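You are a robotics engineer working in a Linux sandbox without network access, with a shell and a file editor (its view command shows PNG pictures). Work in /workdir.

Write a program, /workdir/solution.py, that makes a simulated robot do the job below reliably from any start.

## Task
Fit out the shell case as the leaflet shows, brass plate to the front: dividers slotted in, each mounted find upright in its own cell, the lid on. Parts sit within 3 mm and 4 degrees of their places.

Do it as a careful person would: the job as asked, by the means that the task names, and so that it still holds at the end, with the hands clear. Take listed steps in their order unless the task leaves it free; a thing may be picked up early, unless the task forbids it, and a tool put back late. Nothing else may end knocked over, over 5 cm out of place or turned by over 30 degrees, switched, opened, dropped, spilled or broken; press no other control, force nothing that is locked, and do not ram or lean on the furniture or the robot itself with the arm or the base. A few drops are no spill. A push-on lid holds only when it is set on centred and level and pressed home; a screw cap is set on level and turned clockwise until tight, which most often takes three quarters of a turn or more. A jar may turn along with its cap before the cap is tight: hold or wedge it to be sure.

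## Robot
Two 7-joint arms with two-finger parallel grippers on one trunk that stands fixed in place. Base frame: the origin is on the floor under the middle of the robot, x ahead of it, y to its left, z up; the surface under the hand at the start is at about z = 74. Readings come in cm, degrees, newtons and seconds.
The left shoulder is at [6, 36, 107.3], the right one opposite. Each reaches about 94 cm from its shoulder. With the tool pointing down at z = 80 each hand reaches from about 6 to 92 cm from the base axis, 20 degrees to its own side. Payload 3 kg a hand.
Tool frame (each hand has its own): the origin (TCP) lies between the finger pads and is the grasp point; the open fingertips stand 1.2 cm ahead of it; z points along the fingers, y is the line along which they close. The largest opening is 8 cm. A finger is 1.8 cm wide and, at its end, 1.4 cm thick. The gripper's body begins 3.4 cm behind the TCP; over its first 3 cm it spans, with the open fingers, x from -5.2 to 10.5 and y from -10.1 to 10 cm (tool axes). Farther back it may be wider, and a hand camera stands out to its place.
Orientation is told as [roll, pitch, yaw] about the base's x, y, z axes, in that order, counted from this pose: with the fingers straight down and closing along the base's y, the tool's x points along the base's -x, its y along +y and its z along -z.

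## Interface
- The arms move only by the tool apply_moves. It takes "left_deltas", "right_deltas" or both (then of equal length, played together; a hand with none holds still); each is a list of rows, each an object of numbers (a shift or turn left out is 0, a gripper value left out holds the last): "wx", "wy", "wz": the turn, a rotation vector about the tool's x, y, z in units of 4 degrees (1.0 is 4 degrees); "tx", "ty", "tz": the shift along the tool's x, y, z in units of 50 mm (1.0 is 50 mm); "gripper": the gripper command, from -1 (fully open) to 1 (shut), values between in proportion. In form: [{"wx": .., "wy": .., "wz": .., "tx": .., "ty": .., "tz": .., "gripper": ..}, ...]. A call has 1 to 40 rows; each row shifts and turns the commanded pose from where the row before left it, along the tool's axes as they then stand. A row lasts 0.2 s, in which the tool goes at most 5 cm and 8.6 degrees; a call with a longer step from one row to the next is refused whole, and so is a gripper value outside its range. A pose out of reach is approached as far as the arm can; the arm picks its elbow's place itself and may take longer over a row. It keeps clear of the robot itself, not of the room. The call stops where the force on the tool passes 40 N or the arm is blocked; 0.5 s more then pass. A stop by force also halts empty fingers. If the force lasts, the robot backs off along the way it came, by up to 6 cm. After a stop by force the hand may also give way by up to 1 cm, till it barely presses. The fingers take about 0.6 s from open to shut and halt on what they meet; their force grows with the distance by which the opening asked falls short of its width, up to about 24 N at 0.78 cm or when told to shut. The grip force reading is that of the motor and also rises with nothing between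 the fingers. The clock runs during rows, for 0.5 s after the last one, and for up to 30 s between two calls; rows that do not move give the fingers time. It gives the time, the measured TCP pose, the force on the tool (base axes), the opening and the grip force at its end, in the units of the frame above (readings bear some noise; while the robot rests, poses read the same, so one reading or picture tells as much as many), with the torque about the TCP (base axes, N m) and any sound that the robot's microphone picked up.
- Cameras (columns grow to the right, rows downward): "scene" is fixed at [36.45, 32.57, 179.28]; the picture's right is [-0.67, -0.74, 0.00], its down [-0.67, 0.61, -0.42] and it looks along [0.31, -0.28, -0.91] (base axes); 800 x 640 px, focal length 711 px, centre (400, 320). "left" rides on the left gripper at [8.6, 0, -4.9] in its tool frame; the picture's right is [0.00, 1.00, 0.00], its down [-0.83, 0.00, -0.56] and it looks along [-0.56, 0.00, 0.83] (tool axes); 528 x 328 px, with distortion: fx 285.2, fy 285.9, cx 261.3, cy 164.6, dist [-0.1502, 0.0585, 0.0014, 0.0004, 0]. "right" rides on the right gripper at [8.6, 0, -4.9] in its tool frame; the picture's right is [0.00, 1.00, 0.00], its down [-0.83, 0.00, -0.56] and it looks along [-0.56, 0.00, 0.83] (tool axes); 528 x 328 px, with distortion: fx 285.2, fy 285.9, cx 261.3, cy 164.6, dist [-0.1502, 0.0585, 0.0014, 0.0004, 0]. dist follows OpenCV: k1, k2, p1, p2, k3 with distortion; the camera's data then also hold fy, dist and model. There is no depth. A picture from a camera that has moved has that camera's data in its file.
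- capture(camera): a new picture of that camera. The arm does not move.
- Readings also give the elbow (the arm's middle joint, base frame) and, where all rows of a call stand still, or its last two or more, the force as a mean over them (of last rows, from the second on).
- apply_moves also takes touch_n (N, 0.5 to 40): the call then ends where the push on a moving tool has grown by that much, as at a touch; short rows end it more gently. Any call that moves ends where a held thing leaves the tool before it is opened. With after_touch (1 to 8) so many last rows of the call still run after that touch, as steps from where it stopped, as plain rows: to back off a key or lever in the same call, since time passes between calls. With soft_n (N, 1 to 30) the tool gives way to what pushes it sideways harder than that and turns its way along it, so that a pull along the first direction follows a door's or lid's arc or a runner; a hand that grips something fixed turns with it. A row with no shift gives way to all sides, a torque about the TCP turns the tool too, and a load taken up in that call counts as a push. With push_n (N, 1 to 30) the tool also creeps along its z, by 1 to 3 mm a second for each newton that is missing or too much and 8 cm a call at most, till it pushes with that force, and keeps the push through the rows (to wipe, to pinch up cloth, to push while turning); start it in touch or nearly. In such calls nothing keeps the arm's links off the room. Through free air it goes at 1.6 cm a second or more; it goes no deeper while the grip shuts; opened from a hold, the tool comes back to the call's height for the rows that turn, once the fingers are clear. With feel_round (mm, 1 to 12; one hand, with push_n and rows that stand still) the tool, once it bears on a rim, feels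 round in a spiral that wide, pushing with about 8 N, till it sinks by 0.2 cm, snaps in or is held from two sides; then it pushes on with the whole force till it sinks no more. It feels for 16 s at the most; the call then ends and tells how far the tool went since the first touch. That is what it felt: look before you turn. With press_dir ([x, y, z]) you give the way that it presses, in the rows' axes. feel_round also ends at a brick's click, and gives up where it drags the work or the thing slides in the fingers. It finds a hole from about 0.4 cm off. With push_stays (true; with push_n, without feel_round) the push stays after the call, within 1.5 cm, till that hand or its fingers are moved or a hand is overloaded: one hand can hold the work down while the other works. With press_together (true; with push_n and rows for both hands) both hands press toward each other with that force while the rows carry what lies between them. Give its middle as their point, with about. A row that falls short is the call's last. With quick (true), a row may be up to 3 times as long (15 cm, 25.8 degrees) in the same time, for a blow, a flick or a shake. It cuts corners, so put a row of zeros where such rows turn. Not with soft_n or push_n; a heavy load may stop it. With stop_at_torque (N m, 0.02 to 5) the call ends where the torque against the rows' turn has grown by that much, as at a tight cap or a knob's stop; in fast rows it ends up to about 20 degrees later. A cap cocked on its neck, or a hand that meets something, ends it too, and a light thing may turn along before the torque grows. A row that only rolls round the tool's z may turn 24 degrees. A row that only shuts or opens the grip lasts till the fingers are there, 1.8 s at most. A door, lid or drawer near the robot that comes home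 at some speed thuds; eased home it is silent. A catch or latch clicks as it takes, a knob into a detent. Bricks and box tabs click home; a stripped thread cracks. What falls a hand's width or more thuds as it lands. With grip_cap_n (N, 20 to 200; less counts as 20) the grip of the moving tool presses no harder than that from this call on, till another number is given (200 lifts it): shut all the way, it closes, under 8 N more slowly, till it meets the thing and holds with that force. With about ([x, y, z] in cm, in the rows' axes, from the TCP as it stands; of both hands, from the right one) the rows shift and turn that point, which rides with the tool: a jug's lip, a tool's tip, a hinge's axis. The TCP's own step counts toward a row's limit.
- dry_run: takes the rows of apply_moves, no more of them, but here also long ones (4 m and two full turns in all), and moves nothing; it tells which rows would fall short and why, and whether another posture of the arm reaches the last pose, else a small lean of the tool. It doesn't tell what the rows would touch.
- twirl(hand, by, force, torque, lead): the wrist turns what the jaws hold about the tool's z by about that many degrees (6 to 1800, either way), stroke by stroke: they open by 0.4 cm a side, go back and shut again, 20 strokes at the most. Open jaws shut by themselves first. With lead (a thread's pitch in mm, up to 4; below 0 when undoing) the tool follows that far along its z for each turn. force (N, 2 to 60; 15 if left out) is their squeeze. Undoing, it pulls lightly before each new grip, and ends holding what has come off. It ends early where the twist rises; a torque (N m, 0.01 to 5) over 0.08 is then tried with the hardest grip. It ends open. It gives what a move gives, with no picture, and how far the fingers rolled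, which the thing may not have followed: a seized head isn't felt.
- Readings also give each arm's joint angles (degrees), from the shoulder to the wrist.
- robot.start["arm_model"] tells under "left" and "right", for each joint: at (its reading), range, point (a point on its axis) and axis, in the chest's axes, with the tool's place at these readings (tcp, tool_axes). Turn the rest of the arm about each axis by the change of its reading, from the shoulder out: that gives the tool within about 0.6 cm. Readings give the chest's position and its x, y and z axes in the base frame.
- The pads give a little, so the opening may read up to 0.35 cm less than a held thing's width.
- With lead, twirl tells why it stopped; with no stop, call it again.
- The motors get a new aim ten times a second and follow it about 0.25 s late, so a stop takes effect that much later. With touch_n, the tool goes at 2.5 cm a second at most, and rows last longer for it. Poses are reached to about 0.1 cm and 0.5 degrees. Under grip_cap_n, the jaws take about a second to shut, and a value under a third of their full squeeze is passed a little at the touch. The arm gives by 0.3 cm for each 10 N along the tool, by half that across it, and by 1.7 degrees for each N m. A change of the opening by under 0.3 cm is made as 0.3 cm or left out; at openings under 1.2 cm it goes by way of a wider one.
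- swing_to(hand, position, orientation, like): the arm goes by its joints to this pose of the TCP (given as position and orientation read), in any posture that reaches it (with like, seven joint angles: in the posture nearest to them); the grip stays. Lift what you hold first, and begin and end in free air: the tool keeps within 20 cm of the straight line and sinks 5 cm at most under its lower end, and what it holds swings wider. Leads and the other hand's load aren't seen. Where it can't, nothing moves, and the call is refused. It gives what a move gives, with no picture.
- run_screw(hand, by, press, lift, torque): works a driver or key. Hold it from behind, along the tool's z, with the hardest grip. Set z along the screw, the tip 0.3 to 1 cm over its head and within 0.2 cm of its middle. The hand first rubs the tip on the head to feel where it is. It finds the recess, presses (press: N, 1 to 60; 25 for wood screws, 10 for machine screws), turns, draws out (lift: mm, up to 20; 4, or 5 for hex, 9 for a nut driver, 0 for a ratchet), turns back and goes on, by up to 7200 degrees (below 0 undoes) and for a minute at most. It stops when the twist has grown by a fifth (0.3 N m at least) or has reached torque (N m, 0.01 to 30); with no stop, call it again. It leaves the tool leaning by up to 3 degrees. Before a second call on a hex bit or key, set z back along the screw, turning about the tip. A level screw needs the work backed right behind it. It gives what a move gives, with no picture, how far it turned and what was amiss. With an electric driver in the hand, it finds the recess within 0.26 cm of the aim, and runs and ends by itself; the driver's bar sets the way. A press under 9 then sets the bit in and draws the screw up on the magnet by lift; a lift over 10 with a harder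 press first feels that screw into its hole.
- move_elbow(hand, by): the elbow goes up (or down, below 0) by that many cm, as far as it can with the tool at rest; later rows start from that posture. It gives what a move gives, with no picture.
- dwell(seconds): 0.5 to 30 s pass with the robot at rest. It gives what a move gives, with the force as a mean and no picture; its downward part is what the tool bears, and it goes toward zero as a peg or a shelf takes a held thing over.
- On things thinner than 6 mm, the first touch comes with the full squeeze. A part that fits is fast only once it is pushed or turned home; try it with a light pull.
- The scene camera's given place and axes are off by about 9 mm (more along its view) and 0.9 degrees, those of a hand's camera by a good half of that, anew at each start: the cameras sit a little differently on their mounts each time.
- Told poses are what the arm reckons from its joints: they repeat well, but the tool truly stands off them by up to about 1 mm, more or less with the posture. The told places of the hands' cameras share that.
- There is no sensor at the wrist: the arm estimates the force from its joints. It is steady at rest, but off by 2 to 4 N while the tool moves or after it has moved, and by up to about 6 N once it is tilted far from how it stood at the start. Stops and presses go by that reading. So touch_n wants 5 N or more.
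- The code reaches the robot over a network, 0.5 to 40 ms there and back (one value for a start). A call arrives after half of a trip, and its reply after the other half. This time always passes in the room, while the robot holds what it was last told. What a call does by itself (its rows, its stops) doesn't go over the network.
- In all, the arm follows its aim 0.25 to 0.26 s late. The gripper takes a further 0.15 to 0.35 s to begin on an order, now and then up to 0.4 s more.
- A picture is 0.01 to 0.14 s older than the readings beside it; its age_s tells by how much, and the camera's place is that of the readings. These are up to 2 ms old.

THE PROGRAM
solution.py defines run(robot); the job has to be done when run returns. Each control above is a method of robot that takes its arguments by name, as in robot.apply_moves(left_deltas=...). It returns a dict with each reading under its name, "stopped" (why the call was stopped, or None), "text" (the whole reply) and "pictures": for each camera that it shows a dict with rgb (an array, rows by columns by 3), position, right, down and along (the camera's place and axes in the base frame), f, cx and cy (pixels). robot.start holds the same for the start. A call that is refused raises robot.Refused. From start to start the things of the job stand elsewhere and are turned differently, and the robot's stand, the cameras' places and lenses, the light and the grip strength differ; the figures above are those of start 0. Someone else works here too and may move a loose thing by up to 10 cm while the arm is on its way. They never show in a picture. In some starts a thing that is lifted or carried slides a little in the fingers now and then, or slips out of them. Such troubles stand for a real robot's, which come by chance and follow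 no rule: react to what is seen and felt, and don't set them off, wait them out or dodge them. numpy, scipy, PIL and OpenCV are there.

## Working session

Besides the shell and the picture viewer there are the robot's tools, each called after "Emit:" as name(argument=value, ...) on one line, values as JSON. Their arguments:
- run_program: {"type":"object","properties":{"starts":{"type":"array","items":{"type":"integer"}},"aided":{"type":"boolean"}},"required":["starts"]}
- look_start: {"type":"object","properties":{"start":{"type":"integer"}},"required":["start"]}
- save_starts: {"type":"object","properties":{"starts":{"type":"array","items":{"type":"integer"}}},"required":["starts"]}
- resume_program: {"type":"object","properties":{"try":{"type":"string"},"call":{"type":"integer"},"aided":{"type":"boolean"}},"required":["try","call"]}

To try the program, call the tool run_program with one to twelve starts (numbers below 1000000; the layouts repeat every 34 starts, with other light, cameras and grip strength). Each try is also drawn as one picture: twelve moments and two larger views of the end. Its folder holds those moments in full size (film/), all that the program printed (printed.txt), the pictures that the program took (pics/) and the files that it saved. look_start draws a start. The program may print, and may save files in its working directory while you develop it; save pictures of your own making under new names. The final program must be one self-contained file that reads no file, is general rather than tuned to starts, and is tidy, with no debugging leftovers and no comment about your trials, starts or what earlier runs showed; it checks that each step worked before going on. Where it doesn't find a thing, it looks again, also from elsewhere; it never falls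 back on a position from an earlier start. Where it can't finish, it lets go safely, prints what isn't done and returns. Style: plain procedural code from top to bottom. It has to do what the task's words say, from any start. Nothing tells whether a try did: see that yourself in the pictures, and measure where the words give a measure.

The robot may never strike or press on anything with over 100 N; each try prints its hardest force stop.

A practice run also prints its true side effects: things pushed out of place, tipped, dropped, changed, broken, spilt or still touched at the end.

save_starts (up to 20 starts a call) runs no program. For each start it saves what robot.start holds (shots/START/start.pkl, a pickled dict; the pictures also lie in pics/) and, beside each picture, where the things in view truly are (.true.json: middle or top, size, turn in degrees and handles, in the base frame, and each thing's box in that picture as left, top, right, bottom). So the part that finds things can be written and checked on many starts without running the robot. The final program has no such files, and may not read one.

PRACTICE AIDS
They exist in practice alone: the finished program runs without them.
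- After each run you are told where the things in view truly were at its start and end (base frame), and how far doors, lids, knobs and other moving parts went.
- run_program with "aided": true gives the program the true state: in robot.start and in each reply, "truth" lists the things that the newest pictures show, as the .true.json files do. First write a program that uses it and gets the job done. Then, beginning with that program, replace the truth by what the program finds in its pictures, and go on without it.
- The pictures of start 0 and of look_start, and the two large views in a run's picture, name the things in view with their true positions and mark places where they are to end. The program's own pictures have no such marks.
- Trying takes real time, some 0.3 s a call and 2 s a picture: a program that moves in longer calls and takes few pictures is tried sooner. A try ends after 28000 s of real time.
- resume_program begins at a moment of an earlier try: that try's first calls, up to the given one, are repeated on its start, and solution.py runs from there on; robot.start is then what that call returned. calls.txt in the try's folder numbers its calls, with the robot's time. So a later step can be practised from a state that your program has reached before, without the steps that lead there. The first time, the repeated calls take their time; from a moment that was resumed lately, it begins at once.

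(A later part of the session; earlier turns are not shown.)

```bash
cd /workdir && cat src/i_finds.py
```

```text
# ---------------------------------------------------------------- the finds

def cell_pose(name):
    row, column = divmod(FINDS.index(name), 3)
    return nudged(world["case"], (0, 0, 0, (1 - row) * CELL_PITCH[0], (1 - column) * CELL_PITCH[1], CASE_FLOOR))


def nearest_board(point):
    return min(world["boards"].values(), key=lambda board: beyond_edge(board, BOARD_HALF, point))


def off_board(pose):
    return beyond_edge(nearest_board(pose[:3, 3]), BOARD_HALF, pose[:3, 3])


def resting(pose):
    """How a find lies at this place: on a board, on the table, or leaning on a board's edge."""
    point, board = pose[:3, 3], nearest_board(pose[:3, 3])
    over = off_board(pose)
    if beyond_edge(world["case"], CASE_INSIDE, point) < 0:
        return flat_pose((*point[:2], TABLE + CASE_FLOOR), yaw_of(pose))
    if over < 0 or over > MOUNT_RADIUS:
        return flat_pose((*point[:2], TABLE + BOARD_THICK * (over < 0)), yaw_of(pose))
    downhill = unit(np.array([beyond_edge(board, BOARD_HALF, point + 0.01 * axis) - over for axis in np.eye(3)]))
    slope = np.arctan(BOARD_THICK / (over + 0.95 * MOUNT_RADIUS))
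    return pose_of((*point[:2], TABLE + MOUNT_RADIUS * np.sin(slope)),
                   turned(np.degrees(slope) * np.cross(UP, downhill)) @ turned(UP * yaw_of(pose)))


def measure_find(view, name, pose):
    """A find's pose from a view from above, if it is there."""
    for _ in range(2):
        pose = fit_outline([view], resting(pose), round_outline(name), (0, 0, 0, 1, 1, 0), (12, 8, 6))[0]
        pose, share = fit_find(view, name, pose, find_outline(name))
    print("   measure", name, view["n"], ps(pose), round(share, 2), "off %.1f" % off_board(pose))
    return resting(pose) if share > 0.55 else None


def locate_find(name):
    """Looks at a loose find from above, seeking it first if need be; notes its neighbours too."""
    for _ in range(4):
        if name not in world["finds"]:
            world["finds"][name] = seek(f"the {name}", "right", beside_case("right"),
                                        lambda view: note_finds(view).get(name))
        rough = world["finds"].pop(name)
        view = look_from_above(nearer_hand(rough[:3, 3]), rough[:3, 3])
        if name in note_finds(view) and apart(world["finds"][name], rough)[0] < 1.5:
            pose = measure_find(view, name, world["finds"].pop(name))
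            if pose is not None:
                world["finds"][name] = pose
                return pose
    raise Trouble(f"the {name} cannot be made out")


def find_hold(yaw):
    return tool_pose(UP * FIND_GRIP, yaw)


def ways_into_cell(name, pose):
    """Hands and grips that take a find from a pose straight to its cell, each with its merit."""
    turns = range(0, 360, 72) if name in FIVEFOLD else (0,)
    ways = []
    for hand, turn, yaw in product(SIDE, turns, CELL_YAWS):
        twist = SCALLOP_TWIST * ("scallop" in name and wrapped(yaw, 180) > 0)
        start = nudged(pose, (0, 0, turn - twist, 0, 0, 0))
        pick, place = start @ find_hold(yaw), cell_pose(name) @ find_hold(yaw)
        if min(spare_reach(hand, pick), spare_reach(hand, place)) > 0.7:
            swing = abs(tool_angles(hand, pick)[1] - tool_angles(hand, place)[1])
            ways.append((min(room_round(pick, FIND_GAP, name), 0.8) - swing / 1000 - 0.2 * (twist > 0), hand, start, find_hold(yaw)))
    return sorted(ways, key=lambda way: -way[0])


def ease_into_cell(name, pose):
    """The merit of the best way from a pose to the find's cell; below 0 if there is none."""
    ways = ways_into_cell(name, pose) if tilt_of(pose) < 1 and abs(off_board(pose)) > 0.5 else []
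    return ways[0][0] if ways else -1.0


def way_to_free_spot(name, pose):
    """A hand, a grip and a clear spot on a board from which a find can go on to its cell."""
    grips = [(min(room_round(pose @ find_hold(yaw), FIND_GAP, name), 0.8), hand, find_hold(yaw))
             for hand in SIDE for yaw in range(0, 360, 10) if spare_reach(hand, pose @ find_hold(yaw)) > 0.7]
    if not grips:
        raise Trouble(f"the {name} is out of reach")
    _, hand, hold = max(grips, key=lambda grip: grip[0] + 0.02 * (grip[1] == nearer_hand(pose[:3, 3])))
    placers = [each for each in SIDE if any(spare_reach(each, cell_pose(name) @ find_hold(yaw)) > 0.7 for yaw in CELL_YAWS)]
    others = np.array([other[:3, 3] for each, other in world["finds"].items() if each != name] + [(0, 0, 0)])
    board = nearest_board(pose[:3, 3])
    spots = []
    for point in plane_points(nudged(board, (0, 0, 0, -5, 0, BOARD_THICK)), (9.5, 10.5), 0.5).reshape(-1, 3):
        free = min(np.linalg.norm((others - point)[:, :2], axis=1).min(), beyond_edge(world["case"], CASE_HALF, point) + 1.3)
        onward = any(spare_reach(each, tool_pose(point + UP * FIND_GRIP, bearing(each, point))) > 1.5 for each in placers)
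        spots.append((min(free, 6.6) + 2 * (onward and free > 4.8) - 0.01 * np.linalg.norm(point - pose[:3, 3]), point))
    for _, point in sorted(spots, key=lambda spot: -spot[0])[:200]:
        goals = [flat_pose(point, yaw_of(pose) + turn) for turn in sorted(range(-180, 180, 15), key=abs)]
        goals = [goal for goal in goals if spare_reach(hand, goal @ hold) > 0.7 and room_round(goal @ hold, FIND_GAP, name) > 0.35]
        if goals:
            return hand, hold, max(goals, key=lambda goal: min(ease_into_cell(name, goal), 0.5))
    raise Trouble(f"there is no room to set the {name} down")


def holds_mount(hand):
    """Whether the fingers are on a mount; when one slides down in them, they may catch its shell instead."""
    return 3.3 < reading(hand, "finger_gap") < 4.3


def take_find(hand, pose, hold):
    """Grips a find and lifts it; gives the tool's pose on it, or None if it was not where it had been."""
    set_gap(hand, FIND_GAP)
    hover = pose @ pose_of(UP * 3.0) @ hold
    travel(hand, hover)
    view = look(hand)
    seen, share, _ = fit_outline([view], pose, mount_outline, (0, 0, 0, 0.3, 0.3, 0), (14, 8, 4, 3))
    print("   hover", view["n"], ps(inverse(pose) @ seen), round(share, 2))
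    if share < 0.35 or apart(seen, pose)[0] > 0.5:
        return None
    if not move(hand, seen @ pose_of(UP * 2.5) @ hold, seen @ hold, step=0.5, touch_n=TOUCH):
        st(hand, "touched")
        rise(hand, CLEAR)
        return None
    settle(hand, seen @ hold)
    set_gap(hand, 0)
    st(hand, "gripped")
    if not holds_mount(hand):
        set_gap(hand, FIND_GAP)
        rise(hand, CLEAR)
        return None
    grip = inverse(tool_now(hand)) @ seen
    grip[1, 3] = 0
    rise(hand, FIND_CARRY)
    return inverse(grip)


def set_find_down(hand, hold, spots):
    """Sets the held find on the first of the spots where nothing lies under it."""
    for spot in spots:
        rise(hand, FIND_CARRY)
        travel(hand, at_height(spot @ hold, FIND_CARRY), FIND_CARRY, step=3)
        move(hand, shifted(spot @ hold, -0.2 * UP), step=0.3, touch_n=TOUCH)
        st(hand, "set down")
        if (tool_now(hand) - spot @ hold)[2, 3] < 0.7:
            break
    set_gap(hand, FIND_GAP)
    rise(hand, CLEAR)
    return spot


def lower_into_cell(hand, name, hold):
    """Lets the held find down as far as the fingers fit into its cell; tells whether they still have its mount."""
    hover_over_case(hand, lambda: cell_pose(name) @ hold, FIND_CARRY, lambda tool: []); pt(name)
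    if not holds_mount(hand):
        return False
    tips = TIPS_IN_MIDDLE if name == FINDS[4] else TIPS_AT_WALL
    goal = at_height(cell_pose(name) @ hold, TABLE + CASE_FLOOR + tips + FINGERTIP)
    above = at_height(goal, TABLE + CASE_HEIGHT + FINGERTIP + 0.2)
    move(hand, above, step=0.5, touch_n=TOUCH)
    settle(hand, above)
    ok = creep(hand, goal, step=0.4)
    settle(hand, goal, 0.04, 2)
    print("   in cell", ok, ps(hold @ inverse(goal) @ tool_now(hand) @ inverse(hold)), reading(hand, "wrist_force"), reading(hand, "finger_gap"))
    return holds_mount(hand)


def find_in_cell(view, name):
    """A find's pose in its cell, if the view shows it there; its mount is lost in the shade."""
    cell = cell_pose(name)
    points = plane_points(shifted(cell, UP * RIM_HEIGHT), (3.8, 4.2), 0.06)
    colours = top_view(view, points)[0]
    view = dict(view, image=view["image"] * max(CELL_LIGHT / np.median(colours.max(-1)), 1))
    likeness = (np.log(colours.max(-1) + 4) if name in PALE else
                -10 * np.linalg.norm(tints(colours) - FIND_LOOKS[name][:3], axis=-1))

    def rim(x, y):
        beyond = beyond_rim(name, x + 1j * y)
        return [evenly(np.abs(beyond + 0.2) < 0.17) - evenly(np.abs(beyond - 0.12) < 0.09)]

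    scores, _ = pattern_scores(likeness, 0.06, 2.3, rim, range(0, 360, 6))
    scores[beyond_edge(cell, (1.2, 1.6), points) > 0] = -np.inf
    pose = flat_pose((*points.reshape(-1, 3)[scores.argmax(), :2], cell[2, 3]), yaw_of(cell))
    pose, share = fit_find(view, name, pose, shell_outline(name))
    print("   CELL", name, view.get("n"), ps(inverse(cell) @ pose), "score %.2f share %.2f" % (scores.max(), share))
    return flat_pose((*pose[:2, 3], cell[2, 3]), yaw_of(pose)) if share > 0.5 else None


def see_in_cell(hand, name):
    """The pose of a find in its cell, or None if neither camera shows it there."""
    for camera in (hand, OTHER[hand]):
        view = look_from_above(camera, cell_pose(name)[:3, 3])
        if not check_case(view):
            see_case(camera)
            view = look_from_above(camera, cell_pose(name)[:3, 3])
        pose = find_in_cell(view, name); pt(name)
        if pose is not None:
            return pose
    return None


def slide_fingers(hand, goal):
    """Brings pressing fingers to the goal's place and yaw, at the height that they press at."""
    for gain in (1.0, 0.7, 0.7, 0.7):
        now = tool_now(hand)
        shift, turn = (goal - now)[:3, 3] * (1, 1, 0), wrapped(tool_angles(hand, goal)[1] - tool_angles(hand, now)[1])
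        if np.linalg.norm(shift) < 0.03 and abs(turn) < 0.3:
            return
        aim = shifted(world["aim"][hand], gain * shift) @ flat_pose((0, 0, 0), -gain * turn)
        if not move(hand, aim, step=0.06, rest=2, touch_n=JAM):
            return


def room_in_cell(name, spot):
    """How far the shut fingers at a spot may move before they come too near a side of the find's cell."""
    tips, at_rim = (carried(spot, list(product((-FINGER_HALF, FINGER_HALF), (-half, half), (0,))))
                    for half in (FINGER_THICK, FINGER_THICK + 0.2 * ("whelk" in name)))
    return -max(*beyond_edge(cell_pose(name), CELL_HALF, tips), *beyond_edge(world["case"], CASE_INSIDE, at_rim)) - 0.12


def spots_beside_whelk(pose):
    """The tall whelk would tip under the fingers, so they bear on its mount; gives merits and spots."""
    spots = []
    for side, angle, along in product((-1, 1), range(-12, 49, 6), np.linspace(-1.2, 1.2, 7)):
        beside = flat_pose((0, 0, 0), side * angle)
        out = (shell_corners("beige whelk") @ beside[:3, 0] * side).max() + FINGER_HALF + 0.17
        spots.append((along / 10 - abs(angle) / 100, pose @ beside @ pose_of((side * out, along, 0))))
    return spots


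def spots_behind(name, pose, shift):
    """Spots behind the top of a find from which the fingers drive it along a shift, with their merits."""
    spots = []
    for angle, less in product(range(-60, 61, 6), np.arange(0, 0.9, 0.1)):
        way = turned(UP * angle) @ unit(shift) @ pose[:3, :3]
        back = FINGER_HALF + 0.7 - 0.3 * way[0] * (name.split()[-1] in HINGE) - less
        spots.append((np.cos(np.radians(angle)) - 2 * less, pose @ flat_pose(-back * way, heading(way))))
    return spots


def press_on_find(name, spot):
    """Presses the shut fingertips on a find at a spot; gives the hand and whether they bear on it."""
    pose_over = [spot @ tool_pose(UP * (CASE_DEPTH + FINGERTIP + 0.3), yaw) for yaw in (0, 180)]
    hand, over = max(product(SIDE, pose_over), key=lambda way: spare_reach(*way))
    travel(hand, shifted(over, UP))
    set_gap(hand, 0.1)
    move(hand, over, step=0.3, touch_n=TOUCH)
    settle(hand, over)
    floor = spot[2, 3] + FINGERTIP
    if creep(hand, at_height(over, floor + SHELL_TOP), 0.5):
        move(hand, at_height(world["aim"][hand], floor + MOUNT_HEIGHT - 0.5), step=0.1, touch_n=TOUCH)
    print("   press", hand, ps(inverse(cell_pose(name)) @ spot), "tips %.2f" % (tool_now(hand)[2, 3] - floor))
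    bears = tool_now(hand)[2, 3] - floor < (MOUNT_HEIGHT + 0.3 if "whelk" in name else SHELL_TOP - 0.1)
    if bears:
        move(hand, shifted(world["aim"][hand], -0.3 * UP), step=0.15)
    return hand, bears


def push_find(name, pose, shift):
    """Slides a find in its cell; gives the hand that did it."""
    def merit(entry):
        value, spot = entry
        return value + 20 * min(room_in_cell(name, spot), 0) + 2 * min(room_in_cell(name, shifted(spot, shift)), 0)

    _, spot = max(spots_beside_whelk(pose) if "whelk" in name else spots_behind(name, pose, shift), key=merit)
    shift = shift + unit(shift) * min(room_in_cell(name, shifted(spot, shift)), 0)
    hand, bears = press_on_find(name, spot)
    if bears:
        slide_fingers(hand, shifted(tool_now(hand), shift))
    return hand


def twist_find(name, pose, turn):
    """Turns a find while sliding it in circles, which frees it from the felt's hold; gives the hand."""
    def room(spot):
        return min(room_in_cell(name, pose @ flat_pose((0, 0, 0), part * turn) @ inverse(pose) @ spot) for part in (0, 0.5, 1))

    spots = spots_beside_whelk(pose) if "whelk" in name else [(0, pose)]
    _, spot = max(spots, key=lambda entry: entry[0] + 3 * min(room(entry[1]), 0.4))
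    radius, count = np.clip(room(spot), 0.1, 0.4), 12 * int(np.ceil(abs(turn) / 4))
    hand, bears = press_on_find(name, spot)
    aim, pressed = (inverse(pose) @ each for each in (world["aim"][hand], tool_now(hand)))
    way = [pose @ flat_pose(turned(UP * 30 * k)[:, 0] * radius * min(k / 3, (count - k) / 3, 1), turn * k / count) @ aim
           for k in range(1, count + 1)]
    if bears and move(hand, *way, rest=2, touch_n=JAM):
        slide_fingers(hand, pose @ flat_pose((0, 0, 0), turn) @ pressed)
    return hand


def find_error(name, pose):
    """The shift and the turn that would take a find to its place."""
    turn = yaw_of(inverse(pose) @ cell_pose(name))
    return (cell_pose(name) - pose)[:3, 3], wrapped(turn, 72 if name in FIVEFOLD else 360)


def true_up_find(hand, name):
    """Pushes and twists a find in its cell till it sits right; False if it is not in its cell.

    What the find lags behind the fingers is added the next time.
    """
    shift_lag, turn_lag = -0.08, 0.0
    pose = see_in_cell(hand, name)
    for attempt in range(24):
        if pose is None:
            return False
        shift, turn = find_error(name, pose)
        most_off, most_turn = np.add(FIND_OFF, np.multiply(FIND_OFF_LATER, min(attempt / 6, 1)))
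        if np.linalg.norm(shift) < most_off and abs(turn) < most_turn:
            return True
        twisting = abs(turn) >= most_turn and np.linalg.norm(shift) < 0.4
        if twisting:
            hand = twist_find(name, pose, np.clip(turn + np.sign(turn) * turn_lag, -30, 30))
        else:
            hand = push_find(name, pose, shift + unit(shift) * shift_lag)
        print("   preload", (world["aim"][hand] - tool_now(hand))[:3, 3], reading(hand, "wrist_force"))
        move(hand, shifted(world["aim"][hand], 0.8 * UP), step=0.15)
        pose = see_in_cell(hand, name)
        if pose is not None: print("RES", name, "twist" if twisting else "push", "lag %.2f %.1f wanted" % (shift_lag, turn_lag), shift[:2], "%.1f left" % turn, find_error(name, pose)[0][:2], "%.1f" % find_error(name, pose)[1])
        if pose is not None and twisting:
            turn_lag = np.clip(turn_lag + find_error(name, pose)[1] * np.sign(turn), 0, 6)
        elif pose is not None:
            shift_lag = np.clip(shift_lag + find_error(name, pose)[0] @ unit(shift), -0.12, 0.35)
    print(f"The {name} may sit a little off its place.")
    return pose is not None


def relay_find(name, pose):
    hand, hold, goal = way_to_free_spot(name, pose)
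    print("relay", name, hand, ps(goal))
    try:
        hold = take_find(hand, pose, hold)
        if hold is not None:
            world["finds"][name] = set_find_down(hand, hold, [goal, pose])
    except Slipped:
        world["finds"][name] = resting(pose_of(tool_now(hand)[:3, 3]))


def tidy_finds():
    """Sets the finds that hang over a board's edge, or lie off it, flat on the board."""
    for name in FINDS:
        for _ in range(3):
            if name in world["finds"] and off_board(world["finds"][name]) < -1.2:
                break
            pose = locate_find(name)
            if off_board(pose) < -0.7:
                break
            relay_find(name, pose)


def carry_find(name, pose):
    """Takes a find to its cell and notes where it was left; gives the hand that did it."""
    merit, hand, start, hold = ways_into_cell(name, pose)[0]
    print("place", name, hand, "merit %.2f" % merit, "yaw %.0f" % yaw_of(hold @ pose_of((0, 0, 0), TOOL_DOWN)))
    try:
        hold = take_find(hand, start, hold)
        if hold is None:
            return hand
        if lower_into_cell(hand, name, hold):
            set_gap(hand, max(reading(hand, "finger_gap") + 0.2, 3.86))
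            rise(hand, FIND_CARRY, step=0.4)
        else:
            st(hand, "EVENT held by the shell")
            rise(hand, CLEAR, step=0.4)
            put_back(hand)
    except Slipped:
        rise(hand, CLEAR)
    world["finds"][name] = resting(pose_of(tool_now(hand)[:3, 3]))
    return hand


def place_find(name, may_wait=False):
    """Puts a find into its cell; one that has to be set down and gripped anew may wait for more room."""
    for _ in range(8):
        pose = locate_find(name)
        hand = nearer_hand(pose[:3, 3])
        if apart(pose, cell_pose(name))[0] > 2.5:
            if ease_into_cell(name, pose) >= (0.3 if may_wait else 0.1):
                hand = carry_find(name, pose)
            elif may_wait:
                return
            else:
                relay_find(name, pose)
        if apart(world["finds"][name], cell_pose(name))[0] < 6 and true_up_find(hand, name):
            del world["finds"][name]
            world["placed"].append(name)
            return
    raise Trouble(f"the {name} is not in its cell")


def place_finds():
    for may_wait, name in product((True, True, False), FINDS):
        if name not in world["placed"]:
            place_find(name, may_wait)
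```

```bash
cd /workdir && cat src/d_vision.py src/e_parts.py
```

```text
# ---------------------------------------------------------------- cameras

def tints(colours):
    """Shares of red, green and blue."""
    return (colours + 4) / (colours.sum(-1, keepdims=True) + 12)


def warmth(colours):
    return tints(colours) @ np.float32([1, 0, -1])


def view_of(picture, camera, tool=None, gap=MAX_GAP):
    axes = np.array([picture["right"], picture["down"], picture["along"]], float).T
    told = world["skew"][camera] @ pose_of(picture["position"], Rotation.from_matrix(axes).as_matrix())
    return {"camera": camera, "told": told, "pose": nudged(told, world["mount"][camera]),
            "image": picture["rgb"].astype(np.float32) * world["gains"][camera],
            "focal": np.array([picture["f"], picture.get("fy", picture["f"])], float),
            "centre": np.array([picture["cx"], picture["cy"]], float),
            "dist": np.array(picture.get("dist", np.zeros(5)), float), "tool": tool, "gap": gap}


def look(camera):
    picture = world["robot"].capture(camera=camera)["pictures"][camera]
    if camera == "scene":
        return view_of(picture, camera)
    return view_of(picture, camera, tool_now(camera), reading(camera, "finger_gap"))


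def project(view, points, camera_pose=None):
    """Pixels of points; those behind or far beside the camera land outside the picture."""
    local = carried(inverse(view["pose"] if camera_pose is None else camera_pose), points)
    depth = np.maximum(local[..., 2], 0.01)
    x, y = np.clip(local[..., 0] / depth, -1.5, 1.5), np.clip(local[..., 1] / depth, -1.5, 1.5)
    k1, k2, p1, p2, k3 = view["dist"]
    r2 = x * x + y * y
    radial = 1 + r2 * (k1 + r2 * (k2 + r2 * k3))
    bent = np.stack([x * radial + 2 * p1 * x * y + p2 * (r2 + 2 * x * x),
                     y * radial + p1 * (r2 + 2 * y * y) + 2 * p2 * x * y], -1)
    return bent * view["focal"] + view["centre"]


def sample(image, pixels):
    """The image's values at an array of pixels, rows by columns by 2."""
    if not pixels.size:
        return np.zeros(pixels.shape[:2] + image.shape[2:], np.float32)
    return cv2.remap(image, pixels.astype(np.float32), None, cv2.INTER_LINEAR, borderMode=cv2.BORDER_REPLICATE)


def open_pixels(view):
    """Mask of the pixels that the hand's own fingers do not cover."""
    if "open" not in view:
        mask = np.ones(view["image"].shape[:2], np.uint8)
        if view["tool"] is not None:
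            for side in (-1, 1):
                for low, high in (((-0.1, 1.55, 1.35), (-0.1, 1.55, -0.7)), ((-0.1, 1.55, -0.6), (0.6, 2.8, -3.0))):
                    corners = [(x, side * (view["gap"] / 2 + y), z)
                               for x in (-1.1, 1.1) for inner, outer, z in (low, high) for y in (inner, outer)]
                    pixels = project(view, carried(view["tool"], corners))
                    cv2.fillConvexPoly(mask, cv2.convexHull(pixels.astype(np.int32)), 0)
        mask[:3], mask[-3:], mask[:, :3], mask[:, -3:] = 0, 0, 0, 0
        view["open"] = cv2.erode(mask, np.ones((5, 5), np.uint8)).astype(np.float32)
    return view["open"]


def in_sight(view, pixels):
    return sample(open_pixels(view), pixels.reshape(-1, 1, 2) if pixels.ndim == 2 else pixels).reshape(pixels.shape[:-1]) > 0.9


def plane_points(pose, half, grain):
    """A grid on the pose's xy plane: rows follow its y, columns its x."""
    xs, ys = (np.arange(-round(h / grain), round(h / grain) + 1) * grain for h in half)
    x, y = np.meshgrid(xs, ys)
    return carried(pose, np.stack([x, y, 0 * x], -1))


def top_view(view, points):
    """The colours at a grid of points, and which of them are in sight."""
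    pixels = project(view, points)
    return sample(view["image"], pixels), in_sight(view, pixels)


def looking_at(target, distance, yaw=0.0, lean=0.0):
    """The tool pose whose camera has the target in the middle of its picture."""
    pose = tool_pose(target, yaw, lean)
    return pose @ pose_of(-CAMERA_PLACE - distance * CAMERA_AXIS)


# ---------------------------------------------------------------- fitting outlines

def edge(points, along, outward, colour):
    """Outline samples: point, direction, outward direction, and the colour that rises outward."""
    points = np.atleast_2d(points)
    return np.hstack([points] + [np.broadcast_to(v, (len(points), np.shape(v)[-1])) for v in (along, outward, colour)])


def straight_edge(middle, along, half, outward, colour, spacing=0.4):
    steps = np.linspace(-half, half, max(2, int(2 * half / spacing) + 1))
    return edge(np.asarray(middle, float) + np.outer(steps, along), along, outward, colour)


def hidden(points, eye, boxes):
    """Which points lie behind one of the boxes, each a pose of its middle and half sizes."""
    behind = np.zeros(len(points), bool)
    for pose, half in boxes:
        start, end = carried(inverse(pose), eye), carried(inverse(pose), points)
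        with np.errstate(divide="ignore", invalid="ignore"):
            low, high = ((side * (np.array(half) - 0.03) - start) / (end - start) for side in (-1, 1))
        enter, leave = np.minimum(low, high).max(1), np.maximum(low, high).min(1)
        behind |= (enter < leave) & (enter < 1) & (leave > 0)
    return behind


def find_edges(view, pose, outline, width):
    """Seeks each outline sample in the picture, across its edge and within width pixels."""
    edges = outline(carried(inverse(pose), view["pose"][:3, 3]))
    edges = edges[~hidden(carried(pose, edges[:, :3]), view["pose"][:3, 3], view.get("screens", []))]
    points = edges[:, :3]
    pixels, ahead, outside = (project(view, carried(pose, points + 0.02 * v)) for v in (0, edges[:, 3:6], edges[:, 6:9]))
    along = unit(ahead - pixels)
    normals = along[:, ::-1] * (-1, 1)
    normals *= np.where(((outside - pixels) * normals).sum(1) < 0, -1, 1)[:, None]
    keep = in_sight(view, pixels)
    edges, pixels, along, normals = edges[keep], pixels[keep], along[keep], normals[keep]
    if not keep.any():
        return {"points": points[:0], "pixels": pixels, "normals": normals, "found": keep[:0]}
    steps = np.arange(-width - 2, width + 2.01, 0.25)
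    line = pixels[:, None] + steps[:, None] * normals[:, None]
    colours = sum(sample(view["image"], line + k * along[:, None]) for k in (-1.5, -0.5, 0.5, 1.5)) / 4
    slopes = 4 * ndimage.gaussian_filter1d(np.dstack([colours, 400 * warmth(colours)]), 3, axis=1, order=1)
    weights = edges[:, None, 9:]
    rise = np.where(weights.any(-1), (slopes * weights).sum(-1), 0.6 * np.linalg.norm(slopes, axis=-1)) * in_sight(view, line)
    peak = (rise[:, 8:-8] >= rise[:, 7:-9]) & (rise[:, 8:-8] > rise[:, 9:-7])
    best = (rise[:, 8:-8] * peak * (1 - 0.5 * (steps[8:-8] / width) ** 2)).argmax(1) + 8
    rows = np.arange(len(best))
    before, top, after = (rise[rows, best + k] for k in (-1, 0, 1))
    offset = steps[best] + 0.125 * np.clip((before - after) / np.minimum(before - 2 * top + after, -1e-6), -2, 2)
    return {"points": edges[:, :3], "pixels": pixels + offset[:, None] * normals, "normals": normals,
            "found": (top > 2.5) & peak[rows, best - 8]}


def fit_outline(views, pose, outline, spread, widths=(12, 6, 3, 2), mount_spread=None, slack=0.0):
    """Moves a part's pose till its outline lies on the pictures' edges.

    spread tells how far each of the six freedoms may be off. With mount_spread the camera's
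    place on its hand is fitted too. Gives the pose, the share of the outline in sight that was
    matched, and how uncertain each freedom remains.
    """
    camera = views[0]["camera"]
    spread = np.r_[spread, np.zeros(6) if mount_spread is None else mount_spread]
    free = np.flatnonzero(spread)
    values = np.zeros(12)

    def misses(values):
        moved = nudged(pose, values[:6])
        return np.concatenate([
            ((project(view, carried(moved, seen["points"]), nudged(view["told"], mount + values[6:]))
              - seen["pixels"]) * seen["normals"]).sum(1) for view, seen in zip(views, sought)])

    mount = world["mount"][camera]
    for width in widths:
        for view in views:
            view["pose"] = nudged(view["told"], mount + values[6:])
        sought = [find_edges(view, nudged(pose, values[:6]), outline, width) for view in views]
        found = np.concatenate([seen["found"] for seen in sought])
        if found.sum() < 8:
            return pose, 0.0, spread[:6]
        miss = misses(values)
        slopes = np.stack([(misses(values + 0.01 * np.eye(12)[k]) - miss) / 0.01 for k in free], 1)
        change = np.zeros(len(free))
        for scale in np.geomspace(width, max(0.5, width / 6), 8):
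            weight = found / (1 + ((miss + slopes @ change) / scale) ** 2) ** 2
            normal = slopes.T @ (weight[:, None] * slopes) + np.diag(spread[free] ** -2)
            change = -np.linalg.solve(normal, slopes.T @ (weight * miss) + values[free] / spread[free] ** 2)
        values[free] += change
    world["mount"][camera] = mount + values[6:]
    doubt = np.zeros(12)
    doubt[free] = np.sqrt(np.diag(np.linalg.inv(normal)))
    return nudged(pose, values[:6]), np.mean(found & (np.abs(misses(values)) < max(1.2, slack))), doubt[:6]


# ---------------------------------------------------------------- the parts' outlines

# Weights of red, green, blue and warmth that rise across an edge.
LESS_TEAL = (1.0, 0.0, -1.0, 0.0)
MORE_TEAL = (-1.0, 0.0, 1.0, 0.0)
WARMER = (0.0, 0.0, 0.0, 1.0)
GREENER = (-0.5, 1.0, -0.5, 0.0)
LESS_BLUE = (0.0, 0.0, -1.0, 0.0)
BRIGHTER = (0.4, 0.4, 0.2, 0.0)
DARKER = (-0.3, -0.5, -0.3, 0.0)
ANY_CHANGE = (0.0, 0.0, 0.0, 0.0)
ON_TABLE = (0, 0, 3, 2, 2, 0)


def walls():
    """For each wall of an upright box: its axis, its outward direction and its direction."""
    return [(k, side * np.eye(3)[k], np.eye(3)[1 - k]) for k in (0, 1) for side in (-1, 1)]


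def box_outline(eye, half, bottom, top, colour, spacing=0.4):
    """The silhouette of an upright box as seen from the eye."""
    edges = []
    for k, outward, along in walls():
        facing = eye @ outward > half[k]
        edges.append(straight_edge(outward * half[k] + UP * (bottom if facing else top), along,
                                   max(half[1 - k] - 0.4, 0.4 * half[1 - k]), outward, colour, spacing))
        for side in (-1, 1):
            if facing and side * eye @ along < half[1 - k]:
                corner = outward * half[k] + side * along * half[1 - k] + UP * (top + bottom) / 2
                edges.append(straight_edge(corner, UP, 0.35 * (top - bottom), side * along, colour, 0.3))
    return np.vstack(edges)


def slab_outline(eye, half):
    """The silhouette of a bright box round the origin, from whichever side it is seen."""
    edges = []
    for k, first, second in product(range(3), (-1, 1), (-1, 1)):
        along, one, other = np.roll(np.eye(3), -k, 0) * np.array([[1], [first], [second]])
        if (eye @ one > half @ np.abs(one)) != (eye @ other > half @ np.abs(other)):
            edges.append(straight_edge((one + other) * half, along, half[k] - 0.12, one + other, DARKER, 0.3))
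    return np.vstack(edges)


def sighted_at(points, eye, height):
    """Where the lines from the eye to the points pass a height."""
    return points + (eye - points) * ((height - points[:, 2]) / (eye[2] - points[:, 2]))[:, None]


def inside_case(edges, eye):
    """Those edges that the eye sees through the case's opening."""
    at_rim = sighted_at(edges[:, :3], eye, CASE_HEIGHT)
    return edges[(edges[:, 2] >= CASE_HEIGHT) | (np.abs(at_rim[:, :2]) < np.array(CASE_INSIDE) - 0.15).all(1)]


def case_outline(eye):
    """The case's silhouette, and the border of what shows of its floor between the slots."""
    inner = []
    for k, outward, along in walls():
        base = outward * CASE_INSIDE[k] + UP * (CASE_HEIGHT if eye @ outward > CASE_INSIDE[k] else CASE_FLOOR + 0.02)
        inner += [straight_edge(base + along * cell * CELL_PITCH[1 - k], along, CELL_PITCH[1 - k] / 2 - 0.7, -outward, LESS_TEAL)
                  for cell in (-1, 0, 1)]
    return np.vstack([box_outline(eye, CASE_HALF, 0, CASE_HEIGHT, LESS_TEAL), inside_case(np.vstack(inner), eye)])


def empty_case_outline(eye):
    """The case with the labels on its floor."""
    labels = [straight_edge(np.array([row * CELL_PITCH[0] + LABEL_AHEAD, column * CELL_PITCH[1], CASE_FLOOR])
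                            + outward * LABEL_HALF[k], along, LABEL_HALF[1 - k] - 0.25, outward, LESS_BLUE, 0.7)
              for k, outward, along in walls() for row in (-1, 0, 1) for column in (-1, 0, 1)]
    return np.vstack([case_outline(eye), inside_case(np.vstack(labels), eye)])


def grid_outline(eye):
    """The edges of the tops of the four dividers in the case."""
    return np.vstack([straight_edge(outward * (CELL_PITCH[k] + side * DIVIDER_THICK) / 2 + UP * (CASE_FLOOR + DIVIDER_HEIGHT),
                                    along, CASE_INSIDE[1 - k] - 1, side * outward, DARKER)
                      for k, outward, along in walls() for side in (-1, 1)])


def lid_outline(eye, bottom=LID_LIP, top=LID_TOP):
    inside = np.array(CASE_HALF) - LID_FRAME
    inner = [straight_edge(outward * inside[k] + UP * top, along, inside[1 - k] - 0.5, -outward,
                           LESS_TEAL if eye @ outward > inside[k] else DARKER) for k, outward, along in walls()]
    return np.vstack([box_outline(eye, CASE_HALF, bottom, top, LESS_TEAL), *inner])


def shut_case_outline(eye):
    return lid_outline(eye, 0, CASE_HEIGHT - LID_LIP + LID_TOP)


def board_outline(eye):
    return box_outline(eye, BOARD_HALF, 0, BOARD_THICK, WARMER, 0.8)


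def divider_outline(kind):
    return lambda eye: box_outline(eye, (DIVIDER_THICK / 2, DIVIDER_LENGTH[kind] / 2), 0, DIVIDER_HEIGHT, WARMER, 0.3)


def end_outline(kind, colour):
    """The silhouette of a divider toward its -y end, as seen from above that end."""
    across, along, _ = np.eye(3)
    end, half = -DIVIDER_LENGTH[kind] / 2, DIVIDER_THICK / 2

    def outline(eye):
        sides = [straight_edge((side * half, end + 3, 0 if side * eye[0] > half else DIVIDER_HEIGHT),
                               along, 2.8, side * across, LESS_BLUE, 0.12) for side in (-1, 1)]
        return np.vstack([straight_edge((0, end, 0), across, 0.12, -along, colour, 0.015), *sides])
    return outline


def mount_outline(eye):
    """The silhouette of a find's dark mount."""
    angles = np.radians(np.arange(0, 360, 7.5))
    outward = np.stack([np.cos(angles), np.sin(angles), 0 * angles], 1)
    facing = outward @ eye - MOUNT_RADIUS
    rim = (MOUNT_RADIUS - 0.02) * outward + np.where(facing > 0, 0, MOUNT_HEIGHT)[:, None] * UP
    return edge(rim, np.cross(UP, outward), outward, BRIGHTER)


def round_outline(name):
    """What shows of a find however it is turned: its mount, or the scallop that hides the mount."""
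    if "scallop" not in name:
        return mount_outline
    outward = unit(mount_outline(UP)[:, :3] * (1, 1, 0))
    return lambda eye: edge(1.8 * outward + RIM_HEIGHT * UP, np.cross(UP, outward), outward, GREENER)


def shell_corners(name):
    """The corners of a shell's rim, anticlockwise."""
    kind = name.split()[-1]
    corners = np.array(SHELL_RIM[kind if kind in HINGE else name])
    if kind in HINGE:
        corners = np.vstack([corners[:-1], corners[:0:-1] * (1, -1)])
    if name in FIVEFOLD:
        corners = np.vstack([corners @ turned(UP * 72 * k)[:2, :2].T for k in range(5)])
    return np.c_[corners, np.full(len(corners), RIM_HEIGHT)]


def beyond_rim(name, places):
    """How far places, given as x + iy, lie outside a shell's rim, counted from its middle."""
    corners = shell_corners(name) @ (1, 1j, 0)
    rim = np.linspace(corners, np.roll(corners, -1), 8, endpoint=False).ravel()
    return np.abs(places) - np.interp(np.angle(places), np.angle(rim), np.abs(rim), period=2 * np.pi)


def shell_outline(name):
    corners = shell_corners(name)
    colour = GREENER if "scallop" in name else DARKER
    rim = [straight_edge((a + b) / 2, unit(b - a), 0.35 * np.linalg.norm(b - a), np.cross(unit(b - a), UP), colour, 0.1)
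           for a, b in zip(corners, np.roll(corners, -1, 0))]
    return lambda eye: np.vstack(rim)


def find_outline(name):
    """A find as seen from above: the shell's rim, and the mount where it shows beyond that."""
    corners, rim = shell_corners(name)[:, :2].astype(np.float32), shell_outline(name)

    def outline(eye):
        mount = mount_outline(eye)
        level = sighted_at(mount[:, :3], eye, RIM_HEIGHT)
        inside = [cv2.pointPolygonTest(corners, (x, y), True) for x, y, _ in level.tolist()]
        return np.vstack([rim(eye), mount[np.array(inside) < -0.12]])
    return outline


def ring_colours(view, pose, height, radii):
    """The colours on rings round a find's middle at every half degree, and their places as x + iy."""
    places = np.outer(radii, np.exp(1j * np.radians(np.arange(0, 360, 0.5))))
    points = np.stack([places.real, places.imag, np.full(places.shape, height)], -1)
    return top_view(view, carried(pose, points))[0], places


def shell_turn(view, name, pose):
    """By about how much a find is turned against the given pose, from a view from above."""
    kind = name.split()[-1]
    if kind in HINGE:
        radii = np.arange(0.5, 1.35, 0.025)
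        colours, places = ring_colours(view, pose, 1.7, radii)
        shade = ndimage.gaussian_filter(np.log(colours.sum(-1) + 1), (1, 3), mode=("nearest", "wrap"))
        slope = np.gradient(shade, radii, axis=0) + 1j * np.gradient(shade, np.radians(0.5), axis=1) / radii[:, None]
        seen = -slope ** 2 / (np.abs(slope) ** 2 + np.median(np.abs(slope)) ** 2)
        ribs = (places - HINGE[kind]) / places
        expected = (ribs / np.abs(ribs)) ** 2 * (np.abs(places - HINGE[kind]) > 0.7)
    elif name == "white sand dollar":
        colours, places = ring_colours(view, pose, 1.8, np.arange(0.4, 1.0, 0.025))
        seen = ndimage.grey_closing(colours.sum(-1), (1, 31), mode="wrap") - colours.sum(-1)
        expected = np.cos(5 * (np.angle(places) - np.radians(PETAL_ANGLE)))
    else:
        colours, places = ring_colours(view, pose, RIM_HEIGHT, np.arange(0.3, 1.8, 0.025))
        low, high = np.percentile(colours.max(-1), (12, 88))
        seen = np.clip(4 * (colours.max(-1) - low) / (high - low) - 0.8, 0, 1)
        expected = beyond_rim(name, places) < 0
    match = np.fft.ifft(np.fft.fft(seen) * np.fft.fft(expected).conj()).real.sum(0)
    return wrapped(0.5 * match.argmax(), 72 if name in FIVEFOLD else 360)


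def fit_find(view, name, pose, outline):
    """A find's pose from a view from above, and the share of its outline that was matched."""
    for widths in ((5, 3), (3, 2, 1.5)):
        pose = nudged(pose, (0, 0, shell_turn(view, name, pose), 0, 0, 0))
        pose, share, _ = fit_outline([view], pose, outline, (0, 0, 4 * ("dollar" not in name), 1, 1, 0.05), widths)
    return pose, share
```

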